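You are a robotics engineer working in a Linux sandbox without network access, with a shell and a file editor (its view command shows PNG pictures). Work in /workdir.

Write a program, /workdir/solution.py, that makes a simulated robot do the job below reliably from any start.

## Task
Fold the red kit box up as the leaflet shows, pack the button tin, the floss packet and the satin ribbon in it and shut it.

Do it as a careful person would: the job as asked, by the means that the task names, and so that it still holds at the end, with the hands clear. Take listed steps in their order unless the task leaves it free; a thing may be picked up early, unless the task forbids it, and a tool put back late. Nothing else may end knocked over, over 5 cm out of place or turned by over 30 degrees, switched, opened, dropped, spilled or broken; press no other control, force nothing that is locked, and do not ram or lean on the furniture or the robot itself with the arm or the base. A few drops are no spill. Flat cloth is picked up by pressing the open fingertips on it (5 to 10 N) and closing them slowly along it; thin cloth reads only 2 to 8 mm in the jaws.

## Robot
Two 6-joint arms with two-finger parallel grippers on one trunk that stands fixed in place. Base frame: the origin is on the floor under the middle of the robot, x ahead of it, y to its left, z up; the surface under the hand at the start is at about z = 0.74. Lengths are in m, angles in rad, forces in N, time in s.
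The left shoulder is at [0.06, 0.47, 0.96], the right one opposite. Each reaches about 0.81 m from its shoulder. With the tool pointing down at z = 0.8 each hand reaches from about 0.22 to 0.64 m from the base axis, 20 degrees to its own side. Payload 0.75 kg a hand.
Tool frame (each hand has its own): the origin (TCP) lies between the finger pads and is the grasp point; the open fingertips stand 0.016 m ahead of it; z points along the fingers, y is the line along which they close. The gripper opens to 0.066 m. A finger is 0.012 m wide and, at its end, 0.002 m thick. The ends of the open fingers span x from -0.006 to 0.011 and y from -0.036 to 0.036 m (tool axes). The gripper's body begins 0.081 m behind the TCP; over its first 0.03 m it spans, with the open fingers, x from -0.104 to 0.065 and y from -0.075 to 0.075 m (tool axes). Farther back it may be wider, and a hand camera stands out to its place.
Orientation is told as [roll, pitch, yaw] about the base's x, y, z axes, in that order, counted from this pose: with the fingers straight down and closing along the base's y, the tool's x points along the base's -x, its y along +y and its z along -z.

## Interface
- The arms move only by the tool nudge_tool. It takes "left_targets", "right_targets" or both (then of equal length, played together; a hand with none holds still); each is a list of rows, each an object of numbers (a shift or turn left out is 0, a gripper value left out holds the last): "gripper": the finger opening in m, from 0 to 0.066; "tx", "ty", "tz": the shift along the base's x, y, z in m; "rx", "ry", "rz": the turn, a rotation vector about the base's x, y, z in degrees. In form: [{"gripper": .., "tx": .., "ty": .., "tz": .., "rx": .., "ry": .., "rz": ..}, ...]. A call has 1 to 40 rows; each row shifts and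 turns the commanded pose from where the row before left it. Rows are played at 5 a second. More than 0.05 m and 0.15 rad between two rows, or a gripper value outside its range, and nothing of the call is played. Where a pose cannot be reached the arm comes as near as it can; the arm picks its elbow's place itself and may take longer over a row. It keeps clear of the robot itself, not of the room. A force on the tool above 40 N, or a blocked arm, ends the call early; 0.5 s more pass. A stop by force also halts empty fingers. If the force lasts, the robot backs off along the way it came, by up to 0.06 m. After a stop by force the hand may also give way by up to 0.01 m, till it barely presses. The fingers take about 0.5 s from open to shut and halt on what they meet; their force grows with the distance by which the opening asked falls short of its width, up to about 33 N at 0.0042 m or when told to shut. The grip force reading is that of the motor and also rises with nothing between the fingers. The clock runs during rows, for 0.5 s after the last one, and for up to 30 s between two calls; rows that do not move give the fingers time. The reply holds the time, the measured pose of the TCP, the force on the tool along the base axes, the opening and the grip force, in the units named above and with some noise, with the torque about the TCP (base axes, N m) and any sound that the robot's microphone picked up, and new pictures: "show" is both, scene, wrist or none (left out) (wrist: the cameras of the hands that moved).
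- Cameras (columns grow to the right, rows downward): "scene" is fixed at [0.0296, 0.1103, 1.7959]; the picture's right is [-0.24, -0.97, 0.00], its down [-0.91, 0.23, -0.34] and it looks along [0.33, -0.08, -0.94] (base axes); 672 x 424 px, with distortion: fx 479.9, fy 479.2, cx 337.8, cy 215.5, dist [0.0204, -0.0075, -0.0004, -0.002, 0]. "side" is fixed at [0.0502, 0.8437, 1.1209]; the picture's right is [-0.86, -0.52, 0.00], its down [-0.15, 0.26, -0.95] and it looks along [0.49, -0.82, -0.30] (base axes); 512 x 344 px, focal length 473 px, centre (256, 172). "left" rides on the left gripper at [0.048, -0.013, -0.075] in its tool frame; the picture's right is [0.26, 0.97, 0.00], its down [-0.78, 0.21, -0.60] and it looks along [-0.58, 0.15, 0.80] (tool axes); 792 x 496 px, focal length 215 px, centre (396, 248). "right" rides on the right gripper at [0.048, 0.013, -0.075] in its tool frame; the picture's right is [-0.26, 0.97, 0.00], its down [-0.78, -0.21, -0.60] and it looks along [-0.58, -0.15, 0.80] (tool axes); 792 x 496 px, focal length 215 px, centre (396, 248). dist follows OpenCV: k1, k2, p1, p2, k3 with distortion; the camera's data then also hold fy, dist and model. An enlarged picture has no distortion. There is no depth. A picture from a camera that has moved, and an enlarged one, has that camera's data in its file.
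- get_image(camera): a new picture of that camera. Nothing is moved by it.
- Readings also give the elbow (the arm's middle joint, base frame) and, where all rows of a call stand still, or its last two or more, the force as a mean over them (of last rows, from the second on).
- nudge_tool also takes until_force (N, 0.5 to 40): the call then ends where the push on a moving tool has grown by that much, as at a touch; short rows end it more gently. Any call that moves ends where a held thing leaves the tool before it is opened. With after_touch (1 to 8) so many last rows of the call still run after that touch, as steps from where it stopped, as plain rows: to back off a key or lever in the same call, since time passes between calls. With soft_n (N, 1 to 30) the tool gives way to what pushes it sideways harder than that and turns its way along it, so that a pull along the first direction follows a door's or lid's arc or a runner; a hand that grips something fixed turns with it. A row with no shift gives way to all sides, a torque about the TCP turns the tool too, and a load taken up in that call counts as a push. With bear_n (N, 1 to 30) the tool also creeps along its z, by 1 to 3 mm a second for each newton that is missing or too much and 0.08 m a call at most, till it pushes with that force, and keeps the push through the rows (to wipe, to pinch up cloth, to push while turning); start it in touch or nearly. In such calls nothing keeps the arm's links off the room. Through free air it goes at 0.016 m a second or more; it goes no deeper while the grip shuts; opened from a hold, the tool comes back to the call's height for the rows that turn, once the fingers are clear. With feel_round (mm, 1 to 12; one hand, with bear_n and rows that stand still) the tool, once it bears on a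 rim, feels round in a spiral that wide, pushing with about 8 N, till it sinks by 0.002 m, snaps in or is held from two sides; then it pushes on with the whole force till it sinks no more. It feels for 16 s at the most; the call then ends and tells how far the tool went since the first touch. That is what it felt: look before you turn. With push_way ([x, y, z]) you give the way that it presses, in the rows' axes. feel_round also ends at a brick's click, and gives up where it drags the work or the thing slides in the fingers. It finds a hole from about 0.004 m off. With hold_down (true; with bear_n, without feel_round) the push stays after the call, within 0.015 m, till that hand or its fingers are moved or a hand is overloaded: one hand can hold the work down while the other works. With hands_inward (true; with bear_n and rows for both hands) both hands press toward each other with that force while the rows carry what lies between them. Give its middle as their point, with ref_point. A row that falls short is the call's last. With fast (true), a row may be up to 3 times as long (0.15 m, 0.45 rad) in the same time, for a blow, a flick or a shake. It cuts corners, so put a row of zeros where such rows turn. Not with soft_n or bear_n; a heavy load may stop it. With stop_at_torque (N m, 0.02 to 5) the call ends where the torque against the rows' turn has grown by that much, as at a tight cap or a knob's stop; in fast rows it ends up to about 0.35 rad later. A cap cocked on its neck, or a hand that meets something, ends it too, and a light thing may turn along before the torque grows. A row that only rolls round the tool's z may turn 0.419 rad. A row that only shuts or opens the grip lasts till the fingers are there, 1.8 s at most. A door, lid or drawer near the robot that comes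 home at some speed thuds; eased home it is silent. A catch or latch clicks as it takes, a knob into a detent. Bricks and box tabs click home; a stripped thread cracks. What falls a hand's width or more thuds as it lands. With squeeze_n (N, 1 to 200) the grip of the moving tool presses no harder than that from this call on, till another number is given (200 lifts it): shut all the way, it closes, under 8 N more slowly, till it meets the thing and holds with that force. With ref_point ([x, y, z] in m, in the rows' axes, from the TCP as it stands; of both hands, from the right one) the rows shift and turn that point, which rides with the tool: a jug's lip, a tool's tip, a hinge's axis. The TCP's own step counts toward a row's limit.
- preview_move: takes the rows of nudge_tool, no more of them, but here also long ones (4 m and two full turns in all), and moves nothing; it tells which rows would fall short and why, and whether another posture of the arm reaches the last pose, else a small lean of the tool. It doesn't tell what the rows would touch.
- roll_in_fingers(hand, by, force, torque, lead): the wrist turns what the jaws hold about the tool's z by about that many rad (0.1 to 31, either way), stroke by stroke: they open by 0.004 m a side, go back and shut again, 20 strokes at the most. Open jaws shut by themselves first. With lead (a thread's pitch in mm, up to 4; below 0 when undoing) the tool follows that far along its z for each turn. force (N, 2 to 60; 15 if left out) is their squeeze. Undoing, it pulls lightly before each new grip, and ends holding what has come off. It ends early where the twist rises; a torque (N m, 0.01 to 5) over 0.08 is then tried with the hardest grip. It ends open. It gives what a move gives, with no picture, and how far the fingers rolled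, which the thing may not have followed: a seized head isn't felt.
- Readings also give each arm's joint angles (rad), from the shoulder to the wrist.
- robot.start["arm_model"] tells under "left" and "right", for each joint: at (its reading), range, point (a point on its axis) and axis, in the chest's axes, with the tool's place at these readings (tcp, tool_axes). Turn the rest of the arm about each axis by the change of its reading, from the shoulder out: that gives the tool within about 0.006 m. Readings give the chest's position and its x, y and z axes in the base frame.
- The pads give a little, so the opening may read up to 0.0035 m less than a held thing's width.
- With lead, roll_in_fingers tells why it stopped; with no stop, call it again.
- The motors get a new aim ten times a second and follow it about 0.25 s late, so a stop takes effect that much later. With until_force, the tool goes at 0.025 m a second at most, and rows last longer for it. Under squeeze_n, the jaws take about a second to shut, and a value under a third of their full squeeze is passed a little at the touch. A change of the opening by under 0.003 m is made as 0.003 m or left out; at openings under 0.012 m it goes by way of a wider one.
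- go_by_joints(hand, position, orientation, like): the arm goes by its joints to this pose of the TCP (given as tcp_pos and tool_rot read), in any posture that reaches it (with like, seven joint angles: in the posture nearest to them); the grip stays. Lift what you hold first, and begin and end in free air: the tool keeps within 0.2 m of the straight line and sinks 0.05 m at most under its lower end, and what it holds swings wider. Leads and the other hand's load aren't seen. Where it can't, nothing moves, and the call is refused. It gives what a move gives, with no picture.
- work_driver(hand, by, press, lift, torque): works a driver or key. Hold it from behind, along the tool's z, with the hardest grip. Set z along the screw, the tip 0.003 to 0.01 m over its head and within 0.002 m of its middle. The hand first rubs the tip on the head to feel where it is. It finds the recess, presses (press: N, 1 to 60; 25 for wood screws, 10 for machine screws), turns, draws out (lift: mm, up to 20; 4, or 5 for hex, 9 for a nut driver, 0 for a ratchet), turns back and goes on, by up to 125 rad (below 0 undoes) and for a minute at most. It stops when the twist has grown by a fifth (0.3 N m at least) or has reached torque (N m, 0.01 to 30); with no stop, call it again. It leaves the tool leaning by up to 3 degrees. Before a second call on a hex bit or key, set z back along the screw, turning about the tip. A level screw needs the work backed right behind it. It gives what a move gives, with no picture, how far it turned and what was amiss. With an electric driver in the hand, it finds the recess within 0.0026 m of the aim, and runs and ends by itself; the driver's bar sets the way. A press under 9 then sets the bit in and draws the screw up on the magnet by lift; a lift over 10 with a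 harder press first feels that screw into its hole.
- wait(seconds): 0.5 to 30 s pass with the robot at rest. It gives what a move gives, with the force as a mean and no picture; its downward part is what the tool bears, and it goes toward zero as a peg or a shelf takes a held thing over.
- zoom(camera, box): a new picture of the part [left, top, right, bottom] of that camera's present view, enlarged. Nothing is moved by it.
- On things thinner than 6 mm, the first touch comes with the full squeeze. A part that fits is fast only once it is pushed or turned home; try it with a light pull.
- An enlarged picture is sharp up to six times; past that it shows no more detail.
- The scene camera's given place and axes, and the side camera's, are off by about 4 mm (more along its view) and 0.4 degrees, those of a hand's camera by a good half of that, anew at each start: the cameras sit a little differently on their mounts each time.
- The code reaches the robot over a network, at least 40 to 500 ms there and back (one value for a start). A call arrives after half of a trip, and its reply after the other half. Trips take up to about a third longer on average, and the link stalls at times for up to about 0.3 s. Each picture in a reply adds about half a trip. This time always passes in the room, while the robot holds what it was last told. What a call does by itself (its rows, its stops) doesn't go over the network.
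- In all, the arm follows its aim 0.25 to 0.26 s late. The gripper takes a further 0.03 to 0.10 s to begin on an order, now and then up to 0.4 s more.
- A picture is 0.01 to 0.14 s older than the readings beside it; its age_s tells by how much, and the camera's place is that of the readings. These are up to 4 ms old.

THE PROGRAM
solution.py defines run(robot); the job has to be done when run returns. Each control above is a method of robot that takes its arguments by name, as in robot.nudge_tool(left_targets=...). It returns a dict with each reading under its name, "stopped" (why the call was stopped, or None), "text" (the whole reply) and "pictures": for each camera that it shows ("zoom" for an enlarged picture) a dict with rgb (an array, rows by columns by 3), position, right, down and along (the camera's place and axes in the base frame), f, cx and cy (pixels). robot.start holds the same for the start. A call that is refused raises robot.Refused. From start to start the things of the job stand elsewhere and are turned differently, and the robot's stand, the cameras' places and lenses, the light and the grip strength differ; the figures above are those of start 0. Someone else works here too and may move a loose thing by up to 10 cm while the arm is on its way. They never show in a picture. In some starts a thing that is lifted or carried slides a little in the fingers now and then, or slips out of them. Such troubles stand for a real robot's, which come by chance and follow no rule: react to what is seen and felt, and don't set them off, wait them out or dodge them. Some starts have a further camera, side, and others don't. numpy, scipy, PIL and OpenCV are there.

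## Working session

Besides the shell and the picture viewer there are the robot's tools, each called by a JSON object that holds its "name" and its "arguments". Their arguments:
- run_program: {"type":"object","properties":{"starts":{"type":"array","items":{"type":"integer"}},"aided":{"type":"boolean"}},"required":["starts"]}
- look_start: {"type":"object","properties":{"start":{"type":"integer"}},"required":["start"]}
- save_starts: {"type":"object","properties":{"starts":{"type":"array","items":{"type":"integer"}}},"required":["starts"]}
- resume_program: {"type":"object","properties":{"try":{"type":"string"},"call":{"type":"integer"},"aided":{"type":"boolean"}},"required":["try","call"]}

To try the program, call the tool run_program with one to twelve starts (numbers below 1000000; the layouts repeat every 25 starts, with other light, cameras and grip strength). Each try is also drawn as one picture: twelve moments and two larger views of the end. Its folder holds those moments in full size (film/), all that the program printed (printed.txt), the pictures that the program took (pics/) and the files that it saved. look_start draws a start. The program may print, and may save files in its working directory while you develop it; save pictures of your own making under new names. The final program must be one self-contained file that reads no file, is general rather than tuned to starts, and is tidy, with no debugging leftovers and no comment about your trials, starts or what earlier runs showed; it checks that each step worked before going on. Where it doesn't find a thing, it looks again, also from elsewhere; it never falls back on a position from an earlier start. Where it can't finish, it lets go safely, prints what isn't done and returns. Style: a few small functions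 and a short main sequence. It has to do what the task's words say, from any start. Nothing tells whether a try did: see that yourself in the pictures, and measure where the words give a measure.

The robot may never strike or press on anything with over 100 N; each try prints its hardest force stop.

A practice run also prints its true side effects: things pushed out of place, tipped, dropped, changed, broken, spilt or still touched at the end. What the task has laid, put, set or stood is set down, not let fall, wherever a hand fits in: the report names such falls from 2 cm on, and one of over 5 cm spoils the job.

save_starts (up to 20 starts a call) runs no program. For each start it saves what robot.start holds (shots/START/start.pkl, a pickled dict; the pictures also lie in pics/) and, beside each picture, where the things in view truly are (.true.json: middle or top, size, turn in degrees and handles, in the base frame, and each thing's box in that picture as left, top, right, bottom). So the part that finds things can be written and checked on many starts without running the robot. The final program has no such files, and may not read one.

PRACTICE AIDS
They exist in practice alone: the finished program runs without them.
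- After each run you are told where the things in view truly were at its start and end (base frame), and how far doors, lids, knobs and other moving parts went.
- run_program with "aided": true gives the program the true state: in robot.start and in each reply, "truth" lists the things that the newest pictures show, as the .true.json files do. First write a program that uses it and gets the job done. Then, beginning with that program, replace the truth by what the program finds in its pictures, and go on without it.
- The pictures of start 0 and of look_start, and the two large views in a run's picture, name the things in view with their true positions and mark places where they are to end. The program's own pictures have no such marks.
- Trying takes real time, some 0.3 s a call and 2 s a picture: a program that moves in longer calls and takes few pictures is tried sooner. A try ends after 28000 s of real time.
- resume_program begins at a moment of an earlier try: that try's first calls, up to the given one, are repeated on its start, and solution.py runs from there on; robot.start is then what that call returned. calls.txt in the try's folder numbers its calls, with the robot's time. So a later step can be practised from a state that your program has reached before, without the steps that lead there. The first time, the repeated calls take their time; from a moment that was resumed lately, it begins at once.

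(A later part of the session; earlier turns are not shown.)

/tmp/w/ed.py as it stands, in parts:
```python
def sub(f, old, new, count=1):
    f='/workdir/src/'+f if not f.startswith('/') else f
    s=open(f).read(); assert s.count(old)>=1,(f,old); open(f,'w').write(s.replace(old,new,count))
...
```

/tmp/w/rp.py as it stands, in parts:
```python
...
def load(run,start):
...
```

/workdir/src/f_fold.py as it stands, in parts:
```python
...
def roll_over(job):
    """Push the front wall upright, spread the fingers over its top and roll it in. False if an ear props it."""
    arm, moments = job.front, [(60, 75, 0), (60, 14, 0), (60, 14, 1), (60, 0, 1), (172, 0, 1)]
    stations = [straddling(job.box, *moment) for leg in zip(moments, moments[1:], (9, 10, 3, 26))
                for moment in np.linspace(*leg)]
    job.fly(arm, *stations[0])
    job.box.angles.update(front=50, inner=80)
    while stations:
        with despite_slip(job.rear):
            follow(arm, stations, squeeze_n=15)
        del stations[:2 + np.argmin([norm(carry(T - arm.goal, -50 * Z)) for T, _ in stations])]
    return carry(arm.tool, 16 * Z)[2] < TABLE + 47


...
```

```bash
cd /workdir; cat src/c_box.py; cat dev/jam2.py dev/jam.py dev/tolock.py; cat dev/harness.py; cat dev/mk.py; ls runs | tail -30
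```

```text
# ----------------------------------------------------------------- the box
# Box axes: x toward the far side, y toward the front wall, z up, origin in the
# middle of the base. With the lid on the left, that frame is a mirror image.

CARD = 1.6
ENDS = {"far": 1, "near": -1}


def mirrored(outline):
    return [(-x, y) for x, y in reversed(outline)]


def both_halves(outline):
    return outline + mirrored(outline)


def box_panels():
    """name: (parent, direction away from the crease, place of the crease, flat outline)"""
    panels = {
        "base": (None, Y, 0, both_halves([(81, -84.6), (81, 84.6)])),
        "front": ("base", Y, 84.6, both_halves([(81.7, 84.6), (81.7, 136.6)])),
        "rim": ("front", Y, 136.6, both_halves([(78.5, 136.6), (78.5, 141.5)])),
        "inner": ("rim", Y, 141.5, both_halves([(78.5, 141.5), (75.4, 191.5), (62.4, 191.5),
                                                (59.8, 193.6), (29, 193.6), (26.5, 191.5)])),
        "back": ("base", -Y, 84.6, both_halves([(80.8, -136.4), (80.8, -84.6)])),
        "lid": ("back", -Y, 136.4, both_halves([(77.6, -298.5), (77.6, -136.4)])),
        "flap": ("lid", -Y, 298.5, both_halves([(61.3, -343.3), (73.5, -298.5)])),
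    }
    side = [(81, -82.2), (133, -82.2), (133, 82.2), (81, 82.2)]
    front_ear = [(131.3, 82.2), (131.3, 122.5), (121, 141.8), (83.4, 141.8), (83.4, 82.2)]
    back_ear = [(83.5, -82.2), (83.5, -138.9), (121.4, -138.9), (131.3, -119.5), (131.3, -82.2)]
    wing = [(77.6, -294.3), (122.3, -276.3), (122.3, -190.7), (113.3, -173.2), (104, -158.9),
            (95, -149.2), (85.5, -143), (77.6, -141.5)]
    for end, out, shape in (("far", X, list), ("near", -X, mirrored)):
        panels[end + " side"] = ("base", out, 81, shape(side))
        panels[end + " front ear"] = (end + " side", Y, 82.2, shape(front_ear))
        panels[end + " back ear"] = (end + " side", -Y, 82.2, shape(back_ear))
        panels[end + " wing"] = ("lid", out, 77.6, shape(wing))
    return panels


PANELS = box_panels()
SLOT = [(26.3, 78), (26.3, 82), (63.3, 82), (63.3, 78)]
SLOTS = [SLOT, mirrored(SLOT)]


class Box:
    """Where the box lies, and how far each crease is folded; the inner wall's angle includes the rim's."""

    def __init__(self, frame, angles=None):
        self.frame = frame
        self.angles = dict(angles or dict.fromkeys(PANELS, 0.0))

    @property
    def yaw(self):
        return np.degrees(np.arctan2(self.frame[1, 0], self.frame[0, 0]))

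    def folded(self, angles):
        return Box(self.frame, {**self.angles, **angles})

    def panel(self, name):
        """The transform from the flat blank to where this panel is now."""
        parent, out, crease, _ = PANELS[name]
        if parent is None:
            return self.frame
        angle = self.angles[name] - (self.angles["rim"] if name == "inner" else 0)
        return self.panel(parent) @ turn(np.cross(out, Z), angle, out * crease)

    def spot(self, name, along, out, above=0.0):
        """A place on a panel: along its crease, out from it, and above its inner face's plane."""
        _, direction, crease, _ = PANELS[name]
        sideways = abs(np.cross(direction, Z))
        return carry(self.panel(name), sideways * along + direction * (crease + out) + Z * above)

    def way(self, direction, name="base"):
        return self.panel(name)[:3, :3] @ direction

    def slope(self, name):
        """How steeply a panel rises from its crease."""
        return np.degrees(np.arcsin(self.way(PANELS[name][1], name)[2]))

    @property
    def top(self):
        """The height of the highest corner over the table."""
        return max(carry(self.panel(name), np.pad(panel[3], ((0, 0), (0, 1))))[:, 2].max()
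                   for name, panel in PANELS.items()) - TABLE

    def axes(self, lean, bulge):
        """Tool axes with the wrist leaning by so many degrees toward the box's x and y."""
        return tool_axes(self.way([*np.tan(np.radians(lean)), 1]), self.way(bulge))


def lying_at(x, y, yaw, hand_side):
    """Frame of a box whose front wall faces the left (+1) or the right (-1) arm."""
    return pose((x, y, TABLE + CARD / 2), about_z(np.radians(yaw)) @ np.diag([1, hand_side, 1]))

_roll_over, _stand_side = roll_over, stand_side; N = [0]
def stand_side(job, end):
    if N[0]: _stand_side(job, end)
def roll_over(job):
    N[0] += 1
    ok = _roll_over(job); a = job.front; job.view(a); t = true_box(job)[0].angles
    print(f"  roll ok={ok} z{carry(a.tool, 16 * Z)[2] - TABLE:.0f} F{force(job, a)} w{a.opening:.0f}", *(f'{abbr(n)}={t[n]:.0f}' for n in ('front', 'rim', 'inner', 'far side', 'near side', 'far front ear', 'near front ear')))
    if N[0] == 1 and job.side < 0: raise Trouble('injected')
    return ok
def script(job): steps(job, 'lock')
_roll_over, _follow = roll_over, follow; N = [0]; CUT = [None]
def follow(arm, stations, **o):
    if CUT[0]: del stations[CUT[0]:]; CUT[0] = None
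    _follow(arm, stations, **o)
def roll_over(job):
    N[0] += 1; forced = N[0] == 1 and job.side < 0
    if forced: CUT[0] = 33
    ok = _roll_over(job); a = job.front; job.view(a); t = true_box(job)[0].angles
    print(f"  roll{'(cut)' if forced else ''} ok={ok} z{carry(a.tool, 16 * Z)[2] - TABLE:.0f} Fz{force(job, a)[2]:.0f} w{a.opening:.0f}", *(f'{abbr(n)}={t[n]:.0f}' for n in ('front', 'rim', 'inner', 'far side', 'near side', 'far front ear', 'near front ear')))
    return ok and not forced
def script(job): steps(job, 'lock')
def script(job): steps(job, 'lock')

# ======================= DEV HARNESS =======================
import pickle, traceback, base64, inspect, time
np.set_printoptions(precision=1, suppress=True, linewidth=220)
def short_name(n, side):
    n = n[12:]; r, l = ('near', 'far') if side > 0 else ('far', 'near')
    n = n.replace('right', r).replace('left', l).replace('lid wing', 'wing')
    return {'front wall': 'front', 'wall top': 'rim', 'inner wall': 'inner', 'back wall': 'back', 'lid flap': 'flap'}.get(n, n)
class Proxy:
    def __init__(s, robot): s.r = robot; s.start = robot.start; s.Refused = robot.Refused; s.n = 0; s.truth = robot.start.get('truth'); s.last = robot.start; s.snaps = {}; s.looks = []; s.calls = []; s.known = {}
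    def __getattr__(s, name):
        def f(**kw):
            r = getattr(s.r, name)(**kw); s.n += 1
            if r.get('pictures'): s.truth = r.get('truth'); s.known.update({t['name']: t for t in s.truth or []})
            if 'clock' in r: s.last = r
            s.calls.append((s.n, name, kw, {k: v for k, v in r.items() if k != 'pictures'}))
            if r.get('heard') or r['stopped']: print(f'  #{s.n} !!', (r['stopped'] or '')[:150], r.get('heard') or '', where())
            return r
        return f
def where(): return '<'.join([s.function for s in inspect.stack(0)[2:9] if s.function not in ('send', 'go', 'play', 'f', 'look', 'survey', 'persist', 'run', '<lambda>')][:3])
def true_box(job):
    side = job.side; T = job.robot.truth or []; ang = dict(job.box.angles); piv = {}; c = None
    for t in T:
        if t['name'] == 'red kit box': c = t
        elif 'now' in t and t['name'].startswith('red kit box'):
            n = short_name(t['name'], side)
            if n in PANELS: piv[n] = 1000 * np.array(t['pivot'])
    for k, t in job.robot.known.items():
        if 'now' in t and k.startswith('red kit box'): ang[short_name(k, side)] = t['now']
    if 'red kit box inner wall' in job.robot.known: ang['inner'] += ang['rim']
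    G = getattr(job, 'G', np.eye(4)); b0 = Box(inv(G) @ job.box.frame, ang)
    def f(x):
        b = shifted(b0, x); e = [x * 1e-3]
        if c: e.append(b.frame[:2, 3] - 1000 * np.array(c['centre'][:2]))
        for n, p in piv.items():
            e.append(np.cross(p - b.spot(n, 0, 0), b.way(np.cross(PANELS[n][1], Z), n)) * (1 if PANELS[n][0] == 'base' or abs(ang[PANELS[n][0]]) < 2 else 0.3))
        return np.concatenate(e)
    return Box(G @ shifted(b0, least_squares(f, np.zeros(3)).x).frame, ang), c, set(piv)
def abbr(n): return ''.join(w[0] for w in n.split()) if ' ' in n else n
def place_of(b): return f"({b.frame[0,3]:.0f},{b.frame[1,3]:.0f},{b.yaw:.1f})"
def brief(b): return place_of(b) + ' ' + ' '.join(f"{abbr(n)}={a:.0f}" for n, a in b.angles.items() if abs(a) > 1.5)
_look, _agreement, _play, _find_item, _persist, _adjust = look, agreement, play, find_item, persist, adjust
LAST = {}; VERB = [0]
def agreement(view, box):
    LAST.update(view=view, box=box, agree=_agreement(view, box)); return LAST['agree']
def look(job, arm, *creases, doubt=3):
    belief = (job.box.frame, dict(job.box.angles)); LAST.pop('agree', None)
    try: _look(job, arm, *creases, doubt=doubt)
    finally:
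        if 'agree' in LAST:
            e = LAST['box']; b, c, seen = true_box(job); d = e.frame[:2, 3] - b.frame[:2, 3]
            job.robot.looks.append(dict(n=job.robot.n, arm=arm.name, camera=LAST['view'].camera, creases=creases, belief=belief, true=(b.frame, dict(b.angles)), seen=seen, doubt=doubt))
            odd = norm(d) > 3 or abs(e.yaw - b.yaw) > 1.2
            print(f'  #{job.robot.n} {"F" if arm is job.front else "L"}', *(f'{abbr(n)} {e.angles[n]:.0f}/{b.angles[n]:.0f}' for n in creases + ('flap',) * ('lid' in creases)), place_of(e) if odd or not creases else '',
                  f'ERR {d} {e.yaw - b.yaw:.1f}' if odd else '', f"a={LAST['agree']:.2f}" if LAST['agree'] < 0.7 else '', f"tilt {c['tilt']}" if c and c['tilt'] else '')
def adjust(job, shots):
    LAST['cal'] = (len(shots), round(_adjust(job, shots), 1)); return LAST['cal'][1]
def find_item(view, name, *a):
    p = _find_item(view, name, *a); r = JOB.robot; t = r.known.get(name); w = where(); tp = t and carry(getattr(JOB, 'G', np.eye(4)), 1000 * np.array(t['centre']))
    e = p[:2] - tp[:2] if t and p is not None else None
    if not {'clear_table', 'check_contents'} & set(w.split('<')[:2]) and 'contents_show' not in w or (e is not None and norm(e) > 12):
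        print(f'  #{r.n} {name.split()[1]}', p if p is None else p.round(), f'err {e}' if e is not None and norm(e) > 2.5 else '', f"true {tp} {t['yaw']} tilt {t['tilt']}" if t and (p is None or t['tilt']) else '', w.replace('sight<', '').split('<')[0])
    return p
def play(plans, **o):
    try: _play(plans, **o)
    finally:
      for self in plans:
        r = self.robot.last; e = self.tool[:3, 3] - self.goal[:3, 3]
        if VERB[0]: print(f"#{self.robot.n} t={r['clock']:.0f} {self.name[0]} {where()} err{e} rot{rotation_between(self.goal, self.tool)} F{np.array(r[self.name+'_wrist_force'])} w={self.opening:.1f}")
def snap(job, name):
    st = {k: v for k, v in job.__dict__.items() if k not in ('robot', 'arms', 'box')}
    job.robot.snaps[name] = (job.robot.n, pickle.dumps((st, [{k: v for k, v in a.__dict__.items() if k not in ('robot', 'other')} for a in job.arms], job.box.frame, job.box.angles)))
def restore(job, n, blob):
    st, arms, frame, angles = pickle.loads(base64.b64decode(blob)); job.__dict__.update(st); job.box = Box(frame, angles); job.robot.n = n
    for a, d in zip(job.arms, arms): a.__dict__.update(d)
NAMES = 'cal near far ears front lock fear near_ear back7 fwing nwing flap back tin floss ribbon shut'.split()
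def steps(job, last=None):
    for name, (_, place, step) in list(zip(NAMES, STEPS))[NAMES.index(FROM) + 1 if FROM in NAMES else 0:]:
        if not persist(job, place, step): print('GAVE UP', name); break
        if name == 'cal': job.G = job.box.frame @ inv(true_box(job)[0].frame); print('  cal', LAST['cal'], 'side', job.side, place_of(job.box), 'G', job.box.frame[:2, 3] - carry(inv(job.G), job.box.frame[:3, 3])[:2])
        snap(job, name); print(f'== {name} #{job.robot.n} t={job.robot.last["clock"]:.0f}')
        if name == last: return
    let_go(job); job.scene(); print('END', brief(true_box(job)[0]), f't={job.robot.last["clock"]:.0f}')
def tip_in_box(job, arm, finger=None):
    T = arm.tool; return carry(inv(job.box.frame), T[:3, 3] + fingertip(T[:3, :3], arm.opening, finger, [-Z])) + [0, 0, CARD / 2]
def force(job, arm): return inv(job.box.frame)[:3, :3] @ job.robot.last[arm.name + '_wrist_force']
def run(robot):
    global JOB
    robot = Proxy(robot); JOB = job = Job(robot)
    try:
        if RESUME: restore(job, *min(RESUME, key=lambda r: norm(np.subtract(r[0], robot.start['left_joint angles'] + robot.start['right_joint angles'])))[1:])
        if RESUME: snap(job, 'resumed')
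        script(job)
    except Exception: print(traceback.format_exc())
    pickle.dump((robot.snaps, robot.looks, robot.calls), open('dev.pkl', 'wb'))
    print('\n' * 3000)
"""mk.py script.py [snapname try...]: build solution.py for a dev run"""
import sys,glob,pickle,base64
s=''.join(open(f).read() for f in sorted(glob.glob('/workdir/src/[a-y]_*.py')))+open('/workdir/dev/harness.py').read()
res=[]
for t in sys.argv[3:]:
    d=glob.glob(f'/workdir/runs/{t}*')[0]; snaps,_,calls=pickle.load(open(d+'/dev.pkl','rb')); n,blob=snaps[sys.argv[2]]
    q=[r['left_joint angles']+r['right_joint angles'] for k,_,_,r in calls if k<=n and 'left_joint angles' in r][-1]
    res.append((q,n,base64.b64encode(blob).decode())); print('resume',d.split('/')[-1],'call',n)
s+=f'RESUME = {res!r}\nFROM = {(sys.argv+[None])[2]!r}\n'+open(sys.argv[1]).read()
compile(s,'solution.py','exec'); open('/workdir/solution.py','w').write(s)
082_start5
082_start9
083_start175
083_start176
083_start177
083_start178
083_start179
083_start180
083_start181
083_start182
083_start183
083_start184
083_start185
083_start186
084_start182
085_start182
086_start179
086_start180
086_start181
086_start182
086_start184
086_start21
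086_start32
086_start7
087_start176
087_start179
087_start181
087_start182
087_start183
087_start184
```

```bash
cd /workdir; for d in runs/087_*; do echo "--- $d"; grep -v '^$' $d/printed.txt | sed -n '/== front/,$p' | cut -c1-230; done; grep -n "def " dev/src_079/f_fold.py | head -40
```

```text
--- runs/087_start176
== front #180 t=486
  roll ok=False z54 F[-9.7  9.6 20.8] w11 front=91 rim=56 inner=90 fs=86 ns=86 ffe=106 nfe=105
  #191 F front 50/50 inner 74/71    
  #201 !! stopped in row 11 (left hand): the held thing left the tool; the commanded pose is now the measured one  follow<roll_over<roll_over
  #202 !! stopped in row 3 (left hand): the held thing left the tool; the commanded pose is now the measured one  despite_slip<__exit__<roll_over
  roll ok=True z26 F[ 6.3 -3.3  2.8] w11 front=90 rim=75 inner=172 fs=89 ns=89 ffe=91 nfe=90
  #213 !!  click, click grip<seat_tabs<lock_front_wall
  #225 F front 88/90    
== lock #225 t=614
--- runs/087_start179
== front #200 t=486
  roll ok=False z56 F[-9.9  7.9 20.5] w10 front=92 rim=48 inner=93 fs=86 ns=86 ffe=112 nfe=110
Trouble: row 1 (row 1: the arm can't take that pose from this posture; short by 0.0 m and 0.07 rad)
  #218 F front 51/52 inner 57/55    
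  #227 !! stopped in row 21 (right hand): the force on the tool passed its limit at 41 N (the readings are from after the stop); the commanded pose is now the m  follow<roll_over<roll_over
Trouble: stopped in row 21 (right hand): the force on the tool passed its limit at 41 N (the readings are from after the stop); the commanded pose is now the measured one
  #235 F front 52/52 inner 57/56    
  #243 F (389,-25,-0.7)   
  roll ok=True z34 F[-10.1  13.7  10. ] w14 front=90 rim=42 inner=158 fs=87 ns=87 ffe=91 nfe=91
  #265 !!  click, click grip<seat_tabs<lock_front_wall
  #274 F front 89/90    
== lock #274 t=706
--- runs/087_start181
== front #162 t=424
  roll ok=False z57 F[-8.9  8.1 22.5] w11 front=92 rim=52 inner=89 fs=85 ns=85 ffe=109 nfe=108
Trouble: injected
  #179 F front 54/52 inner 67/66    
  roll ok=True z28 F[-9.1 10.   6. ] w13 front=89 rim=95 inner=164 fs=90 ns=90 ffe=90 nfe=90
  #198 !!  click, click grip<seat_tabs<lock_front_wall
  #210 F front 89/90    
== lock #210 t=563
--- runs/087_start182
== front #183 t=495
  roll ok=False z56 F[ 6.7 -7.6 22.2] w10 front=91 rim=53 inner=94 fs=87 ns=87 ffe=116 nfe=115
  #194 F front 41/42 inner 74/71 (396,-24,-1.1) ERR [ 0.1 -3.2] 0.2  
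  #203 !! stopped in row 19 (right hand): the force on the tool passed its limit at 40 N (the readings are from after the stop); the commanded pose is now the m  follow<roll_over<roll_over
Trouble: stopped in row 19 (right hand): the force on the tool passed its limit at 40 N (the readings are from after the stop); the commanded pose is now the measured one
  #211 F front 58/54 inner 75/72 (398,-22,-1.7) ERR [0.5 3.1] 0.1  
  roll ok=True z29 F[-9.6  8.9  5.3] w14 front=90 rim=101 inner=161 fs=90 ns=90 ffe=90 nfe=90
  #224 !!  click, click pinch_hem<lock_front_wall<steps
  #242 F front 88/90    
== lock #242 t=672
--- runs/087_start183
== front #170 t=460
  roll ok=False z55 F[-7.3  4.2 19.1] w9 front=92 rim=48 inner=92 fs=86 ns=86 ffe=112 nfe=113
Trouble: injected
  #187 F front 54/52 inner 60/58    
  roll ok=True z32 F[-10.3  12.6  10.2] w11 front=90 rim=59 inner=171 fs=88 ns=88 ffe=91 nfe=91
  #206 !!  click, click grip<seat_tabs<lock_front_wall
  #218 F front 89/90    
== lock #218 t=604
--- runs/087_start184
== front #162 t=439
  roll ok=False z57 F[-7.5  4.5 20.6] w10 front=96 rim=32 inner=84 fs=82 ns=82 ffe=125 nfe=125
Trouble: injected
  #179 F front 53/55 inner 47/45    
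  #188 !! stopped in row 23 (left hand): the force on the tool passed its limit at 40 N (the readings are from after the stop); the commanded pose is now the me  follow<roll_over<roll_over
Trouble: stopped in row 23 (left hand): the force on the tool passed its limit at 40 N (the readings are from after the stop); the commanded pose is now the measured one
  #196 F front 76/55 inner 14/45 (397,36,2.9) ERR [  0.8 -13.9] -0.2  
  #204 F (393,20,-0.3) ERR [  0.5 -13.7] 0.1 a=0.67 
  roll ok=True z34 F[-5.2  4.   6.6] w14 front=90 rim=41 inner=160 fs=87 ns=87 ffe=90 nfe=90
  #226 !!  click, click grip<seat_tabs<lock_front_wall
  #235 F front 89/90    
== lock #235 t=666
5:def slide(job, target):
32:def press(job, arm, spot, R, load):
40:def hold(job, arm, y, brace=np.zeros(3), lean=28):
46:def spread_for(name):
51:def at_edge(job, name, along, R, radius, angle=0, above=0):
59:def lift_edge(job, arm, name, at, length, force):
75:def set_ajar(job, arm, name, along, length, R):
90:def touching(box, name, along, out, R, opening, finger=None, depth=0):
96:def crease(job, arm, name, least, push):
113:def fold_flap(job, arm, name, least, along, length, R):
117:    def at(angle, out=length - 10):
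120:    def push(top):
130:def fold_side(job, end):
136:def fold_front_ear(job, end):
140:    def at(box, opening):
144:    def sweep(start, stop):
147:    def push(top):
156:def fold_front_ears(job):
162:def crease_inner_wall(job):
166:    def at(angle, out=32):
169:    def push(top):
180:def on_front_wall(box, angle, out=42, along=0):
184:def raise_front_wall(job, angle):
190:def stand_side(job, end):
199:def spanning(box, one, other):
205:def follow(arm, stations, **options):
214:def straddling(box, roll):
221:def on_hem(box, y, lean):
227:def despite_slip(holder):
236:def roll_over(job):
248:def pinch_hem(job):
261:def seat_tabs(job):
278:def crease_front_wall(job):
279:    def push(top):
288:def front_stands(job):
299:def lock_front_wall(job):
316:def hold_by_rim(job):
320:def fold_back_ear(job, end):
324:    def at(angle):
328:    def push(top):
```

```bash
cd /workdir; cat > /tmp/w/hf.py <<'E'
import pickle,glob,sys,numpy as np
np.set_printoptions(precision=0,suppress=True)
for d in sorted(glob.glob('/workdir/runs/087_*')):
    snaps,looks,calls=pickle.load(open(d+'/dev.pkl','rb'))
    n0=snaps['front'][0]
    print(d)
    for i,(n,name,kw,r) in enumerate(calls):
        if n>n0 and r.get('stopped') and 'left the tool' not in r['stopped']:
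            for m,nm,k,rr in calls[i-3:i+1]:
                if 'left_wrist_force' in rr: print('  ',m,nm,[ (x,len(v)) for x,v in k.items() if 'targets' in x], 'L',rr['left_wrist_force'],'R',rr['right_wrist_force'], rr['left_tcp_pos'], rr['right_tcp_pos'])
            print('   ',r['stopped'])
E
python3 /tmp/w/hf.py
```

```text
/workdir/runs/087_start176
/workdir/runs/087_start179
   224 nudge_tool [('left_targets', 15)] L [1.1, -1.4, 3.2] R [-4.8, -6.4, 31.0] [0.3281, -0.0033, 0.789] [0.4038, -0.0903, 0.7587]
   225 nudge_tool [('left_targets', 12)] L [5.8, -8.1, -5.3] R [-4.7, -6.2, 30.1] [0.3312, -0.002, 0.7866] [0.4038, -0.0902, 0.7587]
   226 nudge_tool [('left_targets', 30)] L [-7.1, 1.2, 4.0] R [-4.0, -5.6, 30.4] [0.4449, 0.157, 0.7699] [0.4038, -0.09, 0.7587]
   227 nudge_tool [('left_targets', 40)] L [1.9, -1.6, 2.8] R [2.1, 1.7, 0.9] [0.4495, 0.0899, 0.7922] [0.4042, -0.0893, 0.7599]
    stopped in row 21 (right hand): the force on the tool passed its limit at 41 N (the readings are from after the stop); the commanded pose is now the measured one
/workdir/runs/087_start181
/workdir/runs/087_start182
   200 nudge_tool [('left_targets', 14)] L [-0.1, -1.3, 2.9] R [-4.1, -7.0, 29.5] [0.3305, 0.0015, 0.7941] [0.3904, -0.0872, 0.7513]
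   201 nudge_tool [('left_targets', 12)] L [6.7, -7.5, -3.9] R [-3.6, -7.7, 28.5] [0.3345, 0.0033, 0.7915] [0.3904, -0.087, 0.7513]
   202 nudge_tool [('left_targets', 30)] L [-4.5, 1.8, 4.1] R [-3.5, -7.4, 28.0] [0.4583, 0.16, 0.787] [0.3901, -0.0868, 0.7512]
   203 nudge_tool [('left_targets', 40)] L [1.2, -0.5, 3.1] R [2.3, 2.3, -0.3] [0.4631, 0.0922, 0.8073] [0.3915, -0.0862, 0.7525]
    stopped in row 19 (right hand): the force on the tool passed its limit at 40 N (the readings are from after the stop); the commanded pose is now the measured one
/workdir/runs/087_start183
/workdir/runs/087_start184
   185 nudge_tool [('right_targets', 15)] L [-2.9, 6.7, 28.5] R [1.2, 1.9, 2.9] [0.397, 0.0916, 0.7544] [0.3337, 0.0075, 0.7916]
   186 nudge_tool [('right_targets', 12)] L [-2.8, 6.4, 28.6] R [6.2, 8.2, -3.3] [0.397, 0.0915, 0.7544] [0.3345, 0.0056, 0.789]
   187 nudge_tool [('right_targets', 31)] L [-2.6, 5.5, 27.8] R [-6.3, -1.8, 4.1] [0.3969, 0.0913, 0.7544] [0.4564, -0.1551, 0.7769]
   188 nudge_tool [('right_targets', 40)] L [0.3, 0.4, 2.6] R [1.3, 1.0, 2.9] [0.3967, 0.091, 0.7556] [0.4613, -0.0867, 0.8027]
    stopped in row 23 (left hand): the force on the tool passed its limit at 40 N (the readings are from after the stop); the commanded pose is now the measured one
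```

```bash
cd /workdir; sed -n 160,315p dev/src_079/f_fold.py; ls runs/087_start182 runs/087_start182/pics | head -80
```

```text
def crease_inner_wall(job):
    """Bend the inner wall back over the front wall while the other hand holds that down."""
    arm, R = job.front, job.box.axes((0, 38), X)

    def at(angle, out=32):
        return touching(job.box.folded({"inner": angle}), "inner", 20, out, R, SHUT)

    def push(top):
        set_ajar(job, arm, "inner", 0, 50, job.box.axes((22, 17), X))
        first = max(job.box.angles["inner"] - 30, 3)
        job.fly(arm, at(first, 62), SHUT)
        arm.go(*map(at, np.linspace(first, min(top, 148), 16), np.linspace(42, 32, 16)))
        return map(at, np.linspace(min(top, 148), 50, 10))

    hold(job, job.rear, 95, job.box.way(5 * Y), lean=33)
    crease(job, arm, "inner", 72, push)


def on_front_wall(box, angle, out=42, along=0):
    return touching(box.folded({"front": angle}), "front", along, out, box.axes((0, 35), X), OPEN, box.way(Y))


def raise_front_wall(job, angle):
    first = np.clip(job.box.angles["front"] - 30, 3, 18)
    job.fly(job.front, on_front_wall(job.box, first, 80), OPEN)
    job.front.go(*(on_front_wall(job.box, a) for a in np.linspace(first, angle, 12)))


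def stand_side(job, end):
    """Push a side upright, so that its ear is low enough for the inner wall to pass over it."""
    name, R = end + " side", job.box.axes((0, 20), Y)
    outside, inside = (touching(job.box.folded({name: a}), name, 10, 42, R, OPEN, job.box.way(PANELS[name][1]))
                       for a in (62, 97))
    job.fly(job.front, outside, OPEN)
    job.front.send(job.front.move(inside) + 2 * [STILL] + job.front.move(outside))


def spanning(box, one, other):
    """Pose and opening that put the two fingertips on two spots."""
    R = tool_axes(Z - unit(other - one)[2] * unit(other - one), box.way(X))
    return pose((one + other) / 2 - fingertip(R, SHUT), R), min(OPEN, norm(other - one))


def follow(arm, stations, **options):
    """Go through poses and openings, one in each row."""
    rows = arm.move(stations[0][0], speed=100)
    rows = [dict(row, gripper=stations[0][1] / 1000) for row in rows]
    for T, opening in stations:
        rows += [dict(row, gripper=opening / 1000) for row in arm.step(arm.solve(T))]
    arm.send(rows, **options)


def straddling(box, roll):
    """One fingertip on the upright front wall and the other on the inner wall."""
    box = box.folded({"front": 85, "inner": roll, "rim": max(box.angles["rim"], roll - 125)})
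    inner = box.spot("inner", 45, np.interp(roll, (110, 150), (42, 35)), -CARD / 2)
    return spanning(box, inner, box.spot("front", 45, min(42, inner[2] - TABLE), -CARD / 2))


def on_hem(box, y, lean):
    R = box.axes((0, lean), X)
    return pose(carry(box.frame, (45, y, 13)) - fingertip(R, SHUT), R)


@contextmanager
def despite_slip(holder):
    """The card may spring off a fingertip as it snaps in. That halts both arms, so hold the box down again."""
    load = holder.load
    try:
        yield
    except Slip:
        holder.send(holder.bear(load))


def roll_over(job):
    """Roll the inner wall over the ears."""
    arm = job.front
    raise_front_wall(job, 80)
    arm.go(on_front_wall(job.box, 85, along=45))
    stations = [straddling(job.box, a) for a in np.linspace(min(job.box.angles["inner"] - 12, 76), 172, 24)]
    while stations:
        with despite_slip(job.rear):
            return follow(arm, stations, squeeze_n=15)
        del stations[:2 + np.argmin([norm(rotation_between(T, arm.goal)) for T, _ in stations])]


def pinch_hem(job):
    """Pinch the inner wall against the front wall, low down and with a rocking move. False if it jams."""
    arm = job.front
    start, rocked, end = (on_hem(job.box, *place) for place in ((75, -4), (79, 12), (82, 0)))
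    for attempt in range(4):
        with despite_slip(job.rear):
            arm.send([{"gripper": 0.024}] + arm.move(start), squeeze_n=200)
            arm.send([{"gripper": 0.0}] + 2 * [STILL] + arm.move(rocked, seconds=1) + arm.move(end, seconds=1))
            if arm.opening < 10:
                return True
    return False


def seat_tabs(job):
    """Press on the rim with the other hand, and ease the pinch so that the tabs drop into their slots."""
    pincher, arm, R = job.front, job.rear, job.box.axes((-26, -4), Y)
    T = pose(carry(job.box.frame, (-55, 82, 56)) - fingertip(R, SHUT, toward=[-Z]), R)
    over, aside = T @ pose(-20 * Z), pose(job.box.way((0, -220, 30))) @ T
    let_up(arm)
    arm.go(pose(job.box.way((0, -60, 50))) @ arm.goal, speed=100)
    job.fly(arm, aside)
    arm.send(arm.move(over, speed=100) + arm.move(T))
    for force in (30, 18, 32):
        arm.send(arm.bear(-force * Z))
        pincher.grip(12)
        pincher.grip(SHUT)
    pincher.grip(30)
    arm.send(arm.bear(0 * Z) + arm.move(over) + arm.move(aside, speed=100))


def crease_front_wall(job):
    def push(top):
        set_ajar(job, job.front, "front", 0, 58, job.box.axes((0, 15), X))
        raise_front_wall(job, 86)
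        return (on_front_wall(job.box, a) for a in np.linspace(86, 25, 8))

    hold(job, job.rear, -60, job.box.way(5 * Y))
    crease(job, job.front, "front", 36, push)


def front_stands(job):
    """An unlocked front wall springs back."""
    locked = {end + part: 90 for end in ENDS for part in (" side", " front ear")}
    locked.update(front=90, rim=90, inner=180)
    job.box.angles.update(locked)
    survey(job, job.front, "front")
    stands = job.box.angles["front"] > 78
    job.box.angles.update(locked if stands else dict(front=50, rim=0, inner=90))
    return stands


def lock_front_wall(job):
    """Swing the front wall up, roll it over the ears and lock its two tabs, which click, in the base."""
    for attempt in range(5):
        hold(job, job.rear, -60, job.box.way(5 * Y))
        for end in ENDS:
            stand_side(job, end)
        roll_over(job)
        pinched = pinch_hem(job)
        if pinched:
            seat_tabs(job)
        job.front.grip(OPEN)
        if (sum(arm.clicks for arm in job.arms) >= 2 or pinched and attempt >= 2) and front_stands(job):
            return
        survey(job, job.front, "front", "inner")
    raise Trouble("the front wall doesn't lock")


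runs/087_start182:
calls.txt
dev.pkl
film
film.png
pics
printed.txt
solution.py

runs/087_start182/pics:
000_left.json
000_left.png
000_right.json
000_right.png
000_scene.json
000_scene.png
000_side.json
000_side.png
004_scene.json
004_scene.png
006_left.json
006_left.png
009_left.json
009_left.png
011_left.json
011_left.png
014_left.json
014_left.png
016_left.json
016_left.png
020_right.json
020_right.png
023_right.json
023_right.png
025_right.json
025_right.png
028_right.json
028_right.png
030_right.json
030_right.png
033_scene.json
033_scene.png
034_scene.json
034_scene.png
035_scene.json
035_scene.png
045_left.json
045_left.png
046_scene.json
046_scene.png
051_left.json
051_left.png
058_left.json
058_left.png
066_left.json
066_left.png
067_scene.json
067_scene.png
078_left.json
078_left.png
079_scene.json
079_scene.png
084_left.json
084_left.png
090_left.json
090_left.png
098_left.json
098_left.png
099_scene.json
099_scene.png
104_left.json
104_left.png
112_left.json
112_left.png
114_left.json
114_left.png
122_left.json
122_left.png
123_scene.json
123_scene.png
```

```bash
cd /workdir; cat > /tmp/w/e1.py <<'E'
exec(open('/tmp/w/ed.py').read())
sub(F,"[(60, 75, 0), (60, 14, 0), (60, 14, 1), (60, 0, 1), (172, 0, 1)]","[(60, 75, 0), (60, 25, 0), (60, 25, 1), (60, 0, 1), (172, 0, 1)]")
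sub(F,"(9, 10, 3, 26)","(8, 10, 7, 26)")
E
python3 /tmp/w/e1.py; grep -n "60, 25" src/f_fold.py; for s in 1 -1; do python3 dev/check.py $s /tmp/w/s5.py 0 0 > /tmp/w/c$s.txt 2>&1 & done; wait; grep "FAIL\|Error" /tmp/w/c1.txt /tmp/w/c-1.txt; tail -3 /tmp/w/c1.txt; python3 dev/mk.py dev/jam2.py
```

```text
235:    arm, moments = job.front, [(60, 75, 0), (60, 25, 0), (60, 25, 1), (60, 0, 1), (172, 0, 1)]
let_go                                 L n 5 q2<0.36 q4 0.0 q5 1.62..1.71 q6 0.9 |  |
fly<park<let_go                        L n13 q2<0.36 q4 0.0 q5 1.16..1.71 q6 0.9 |  |
clock 1205
```

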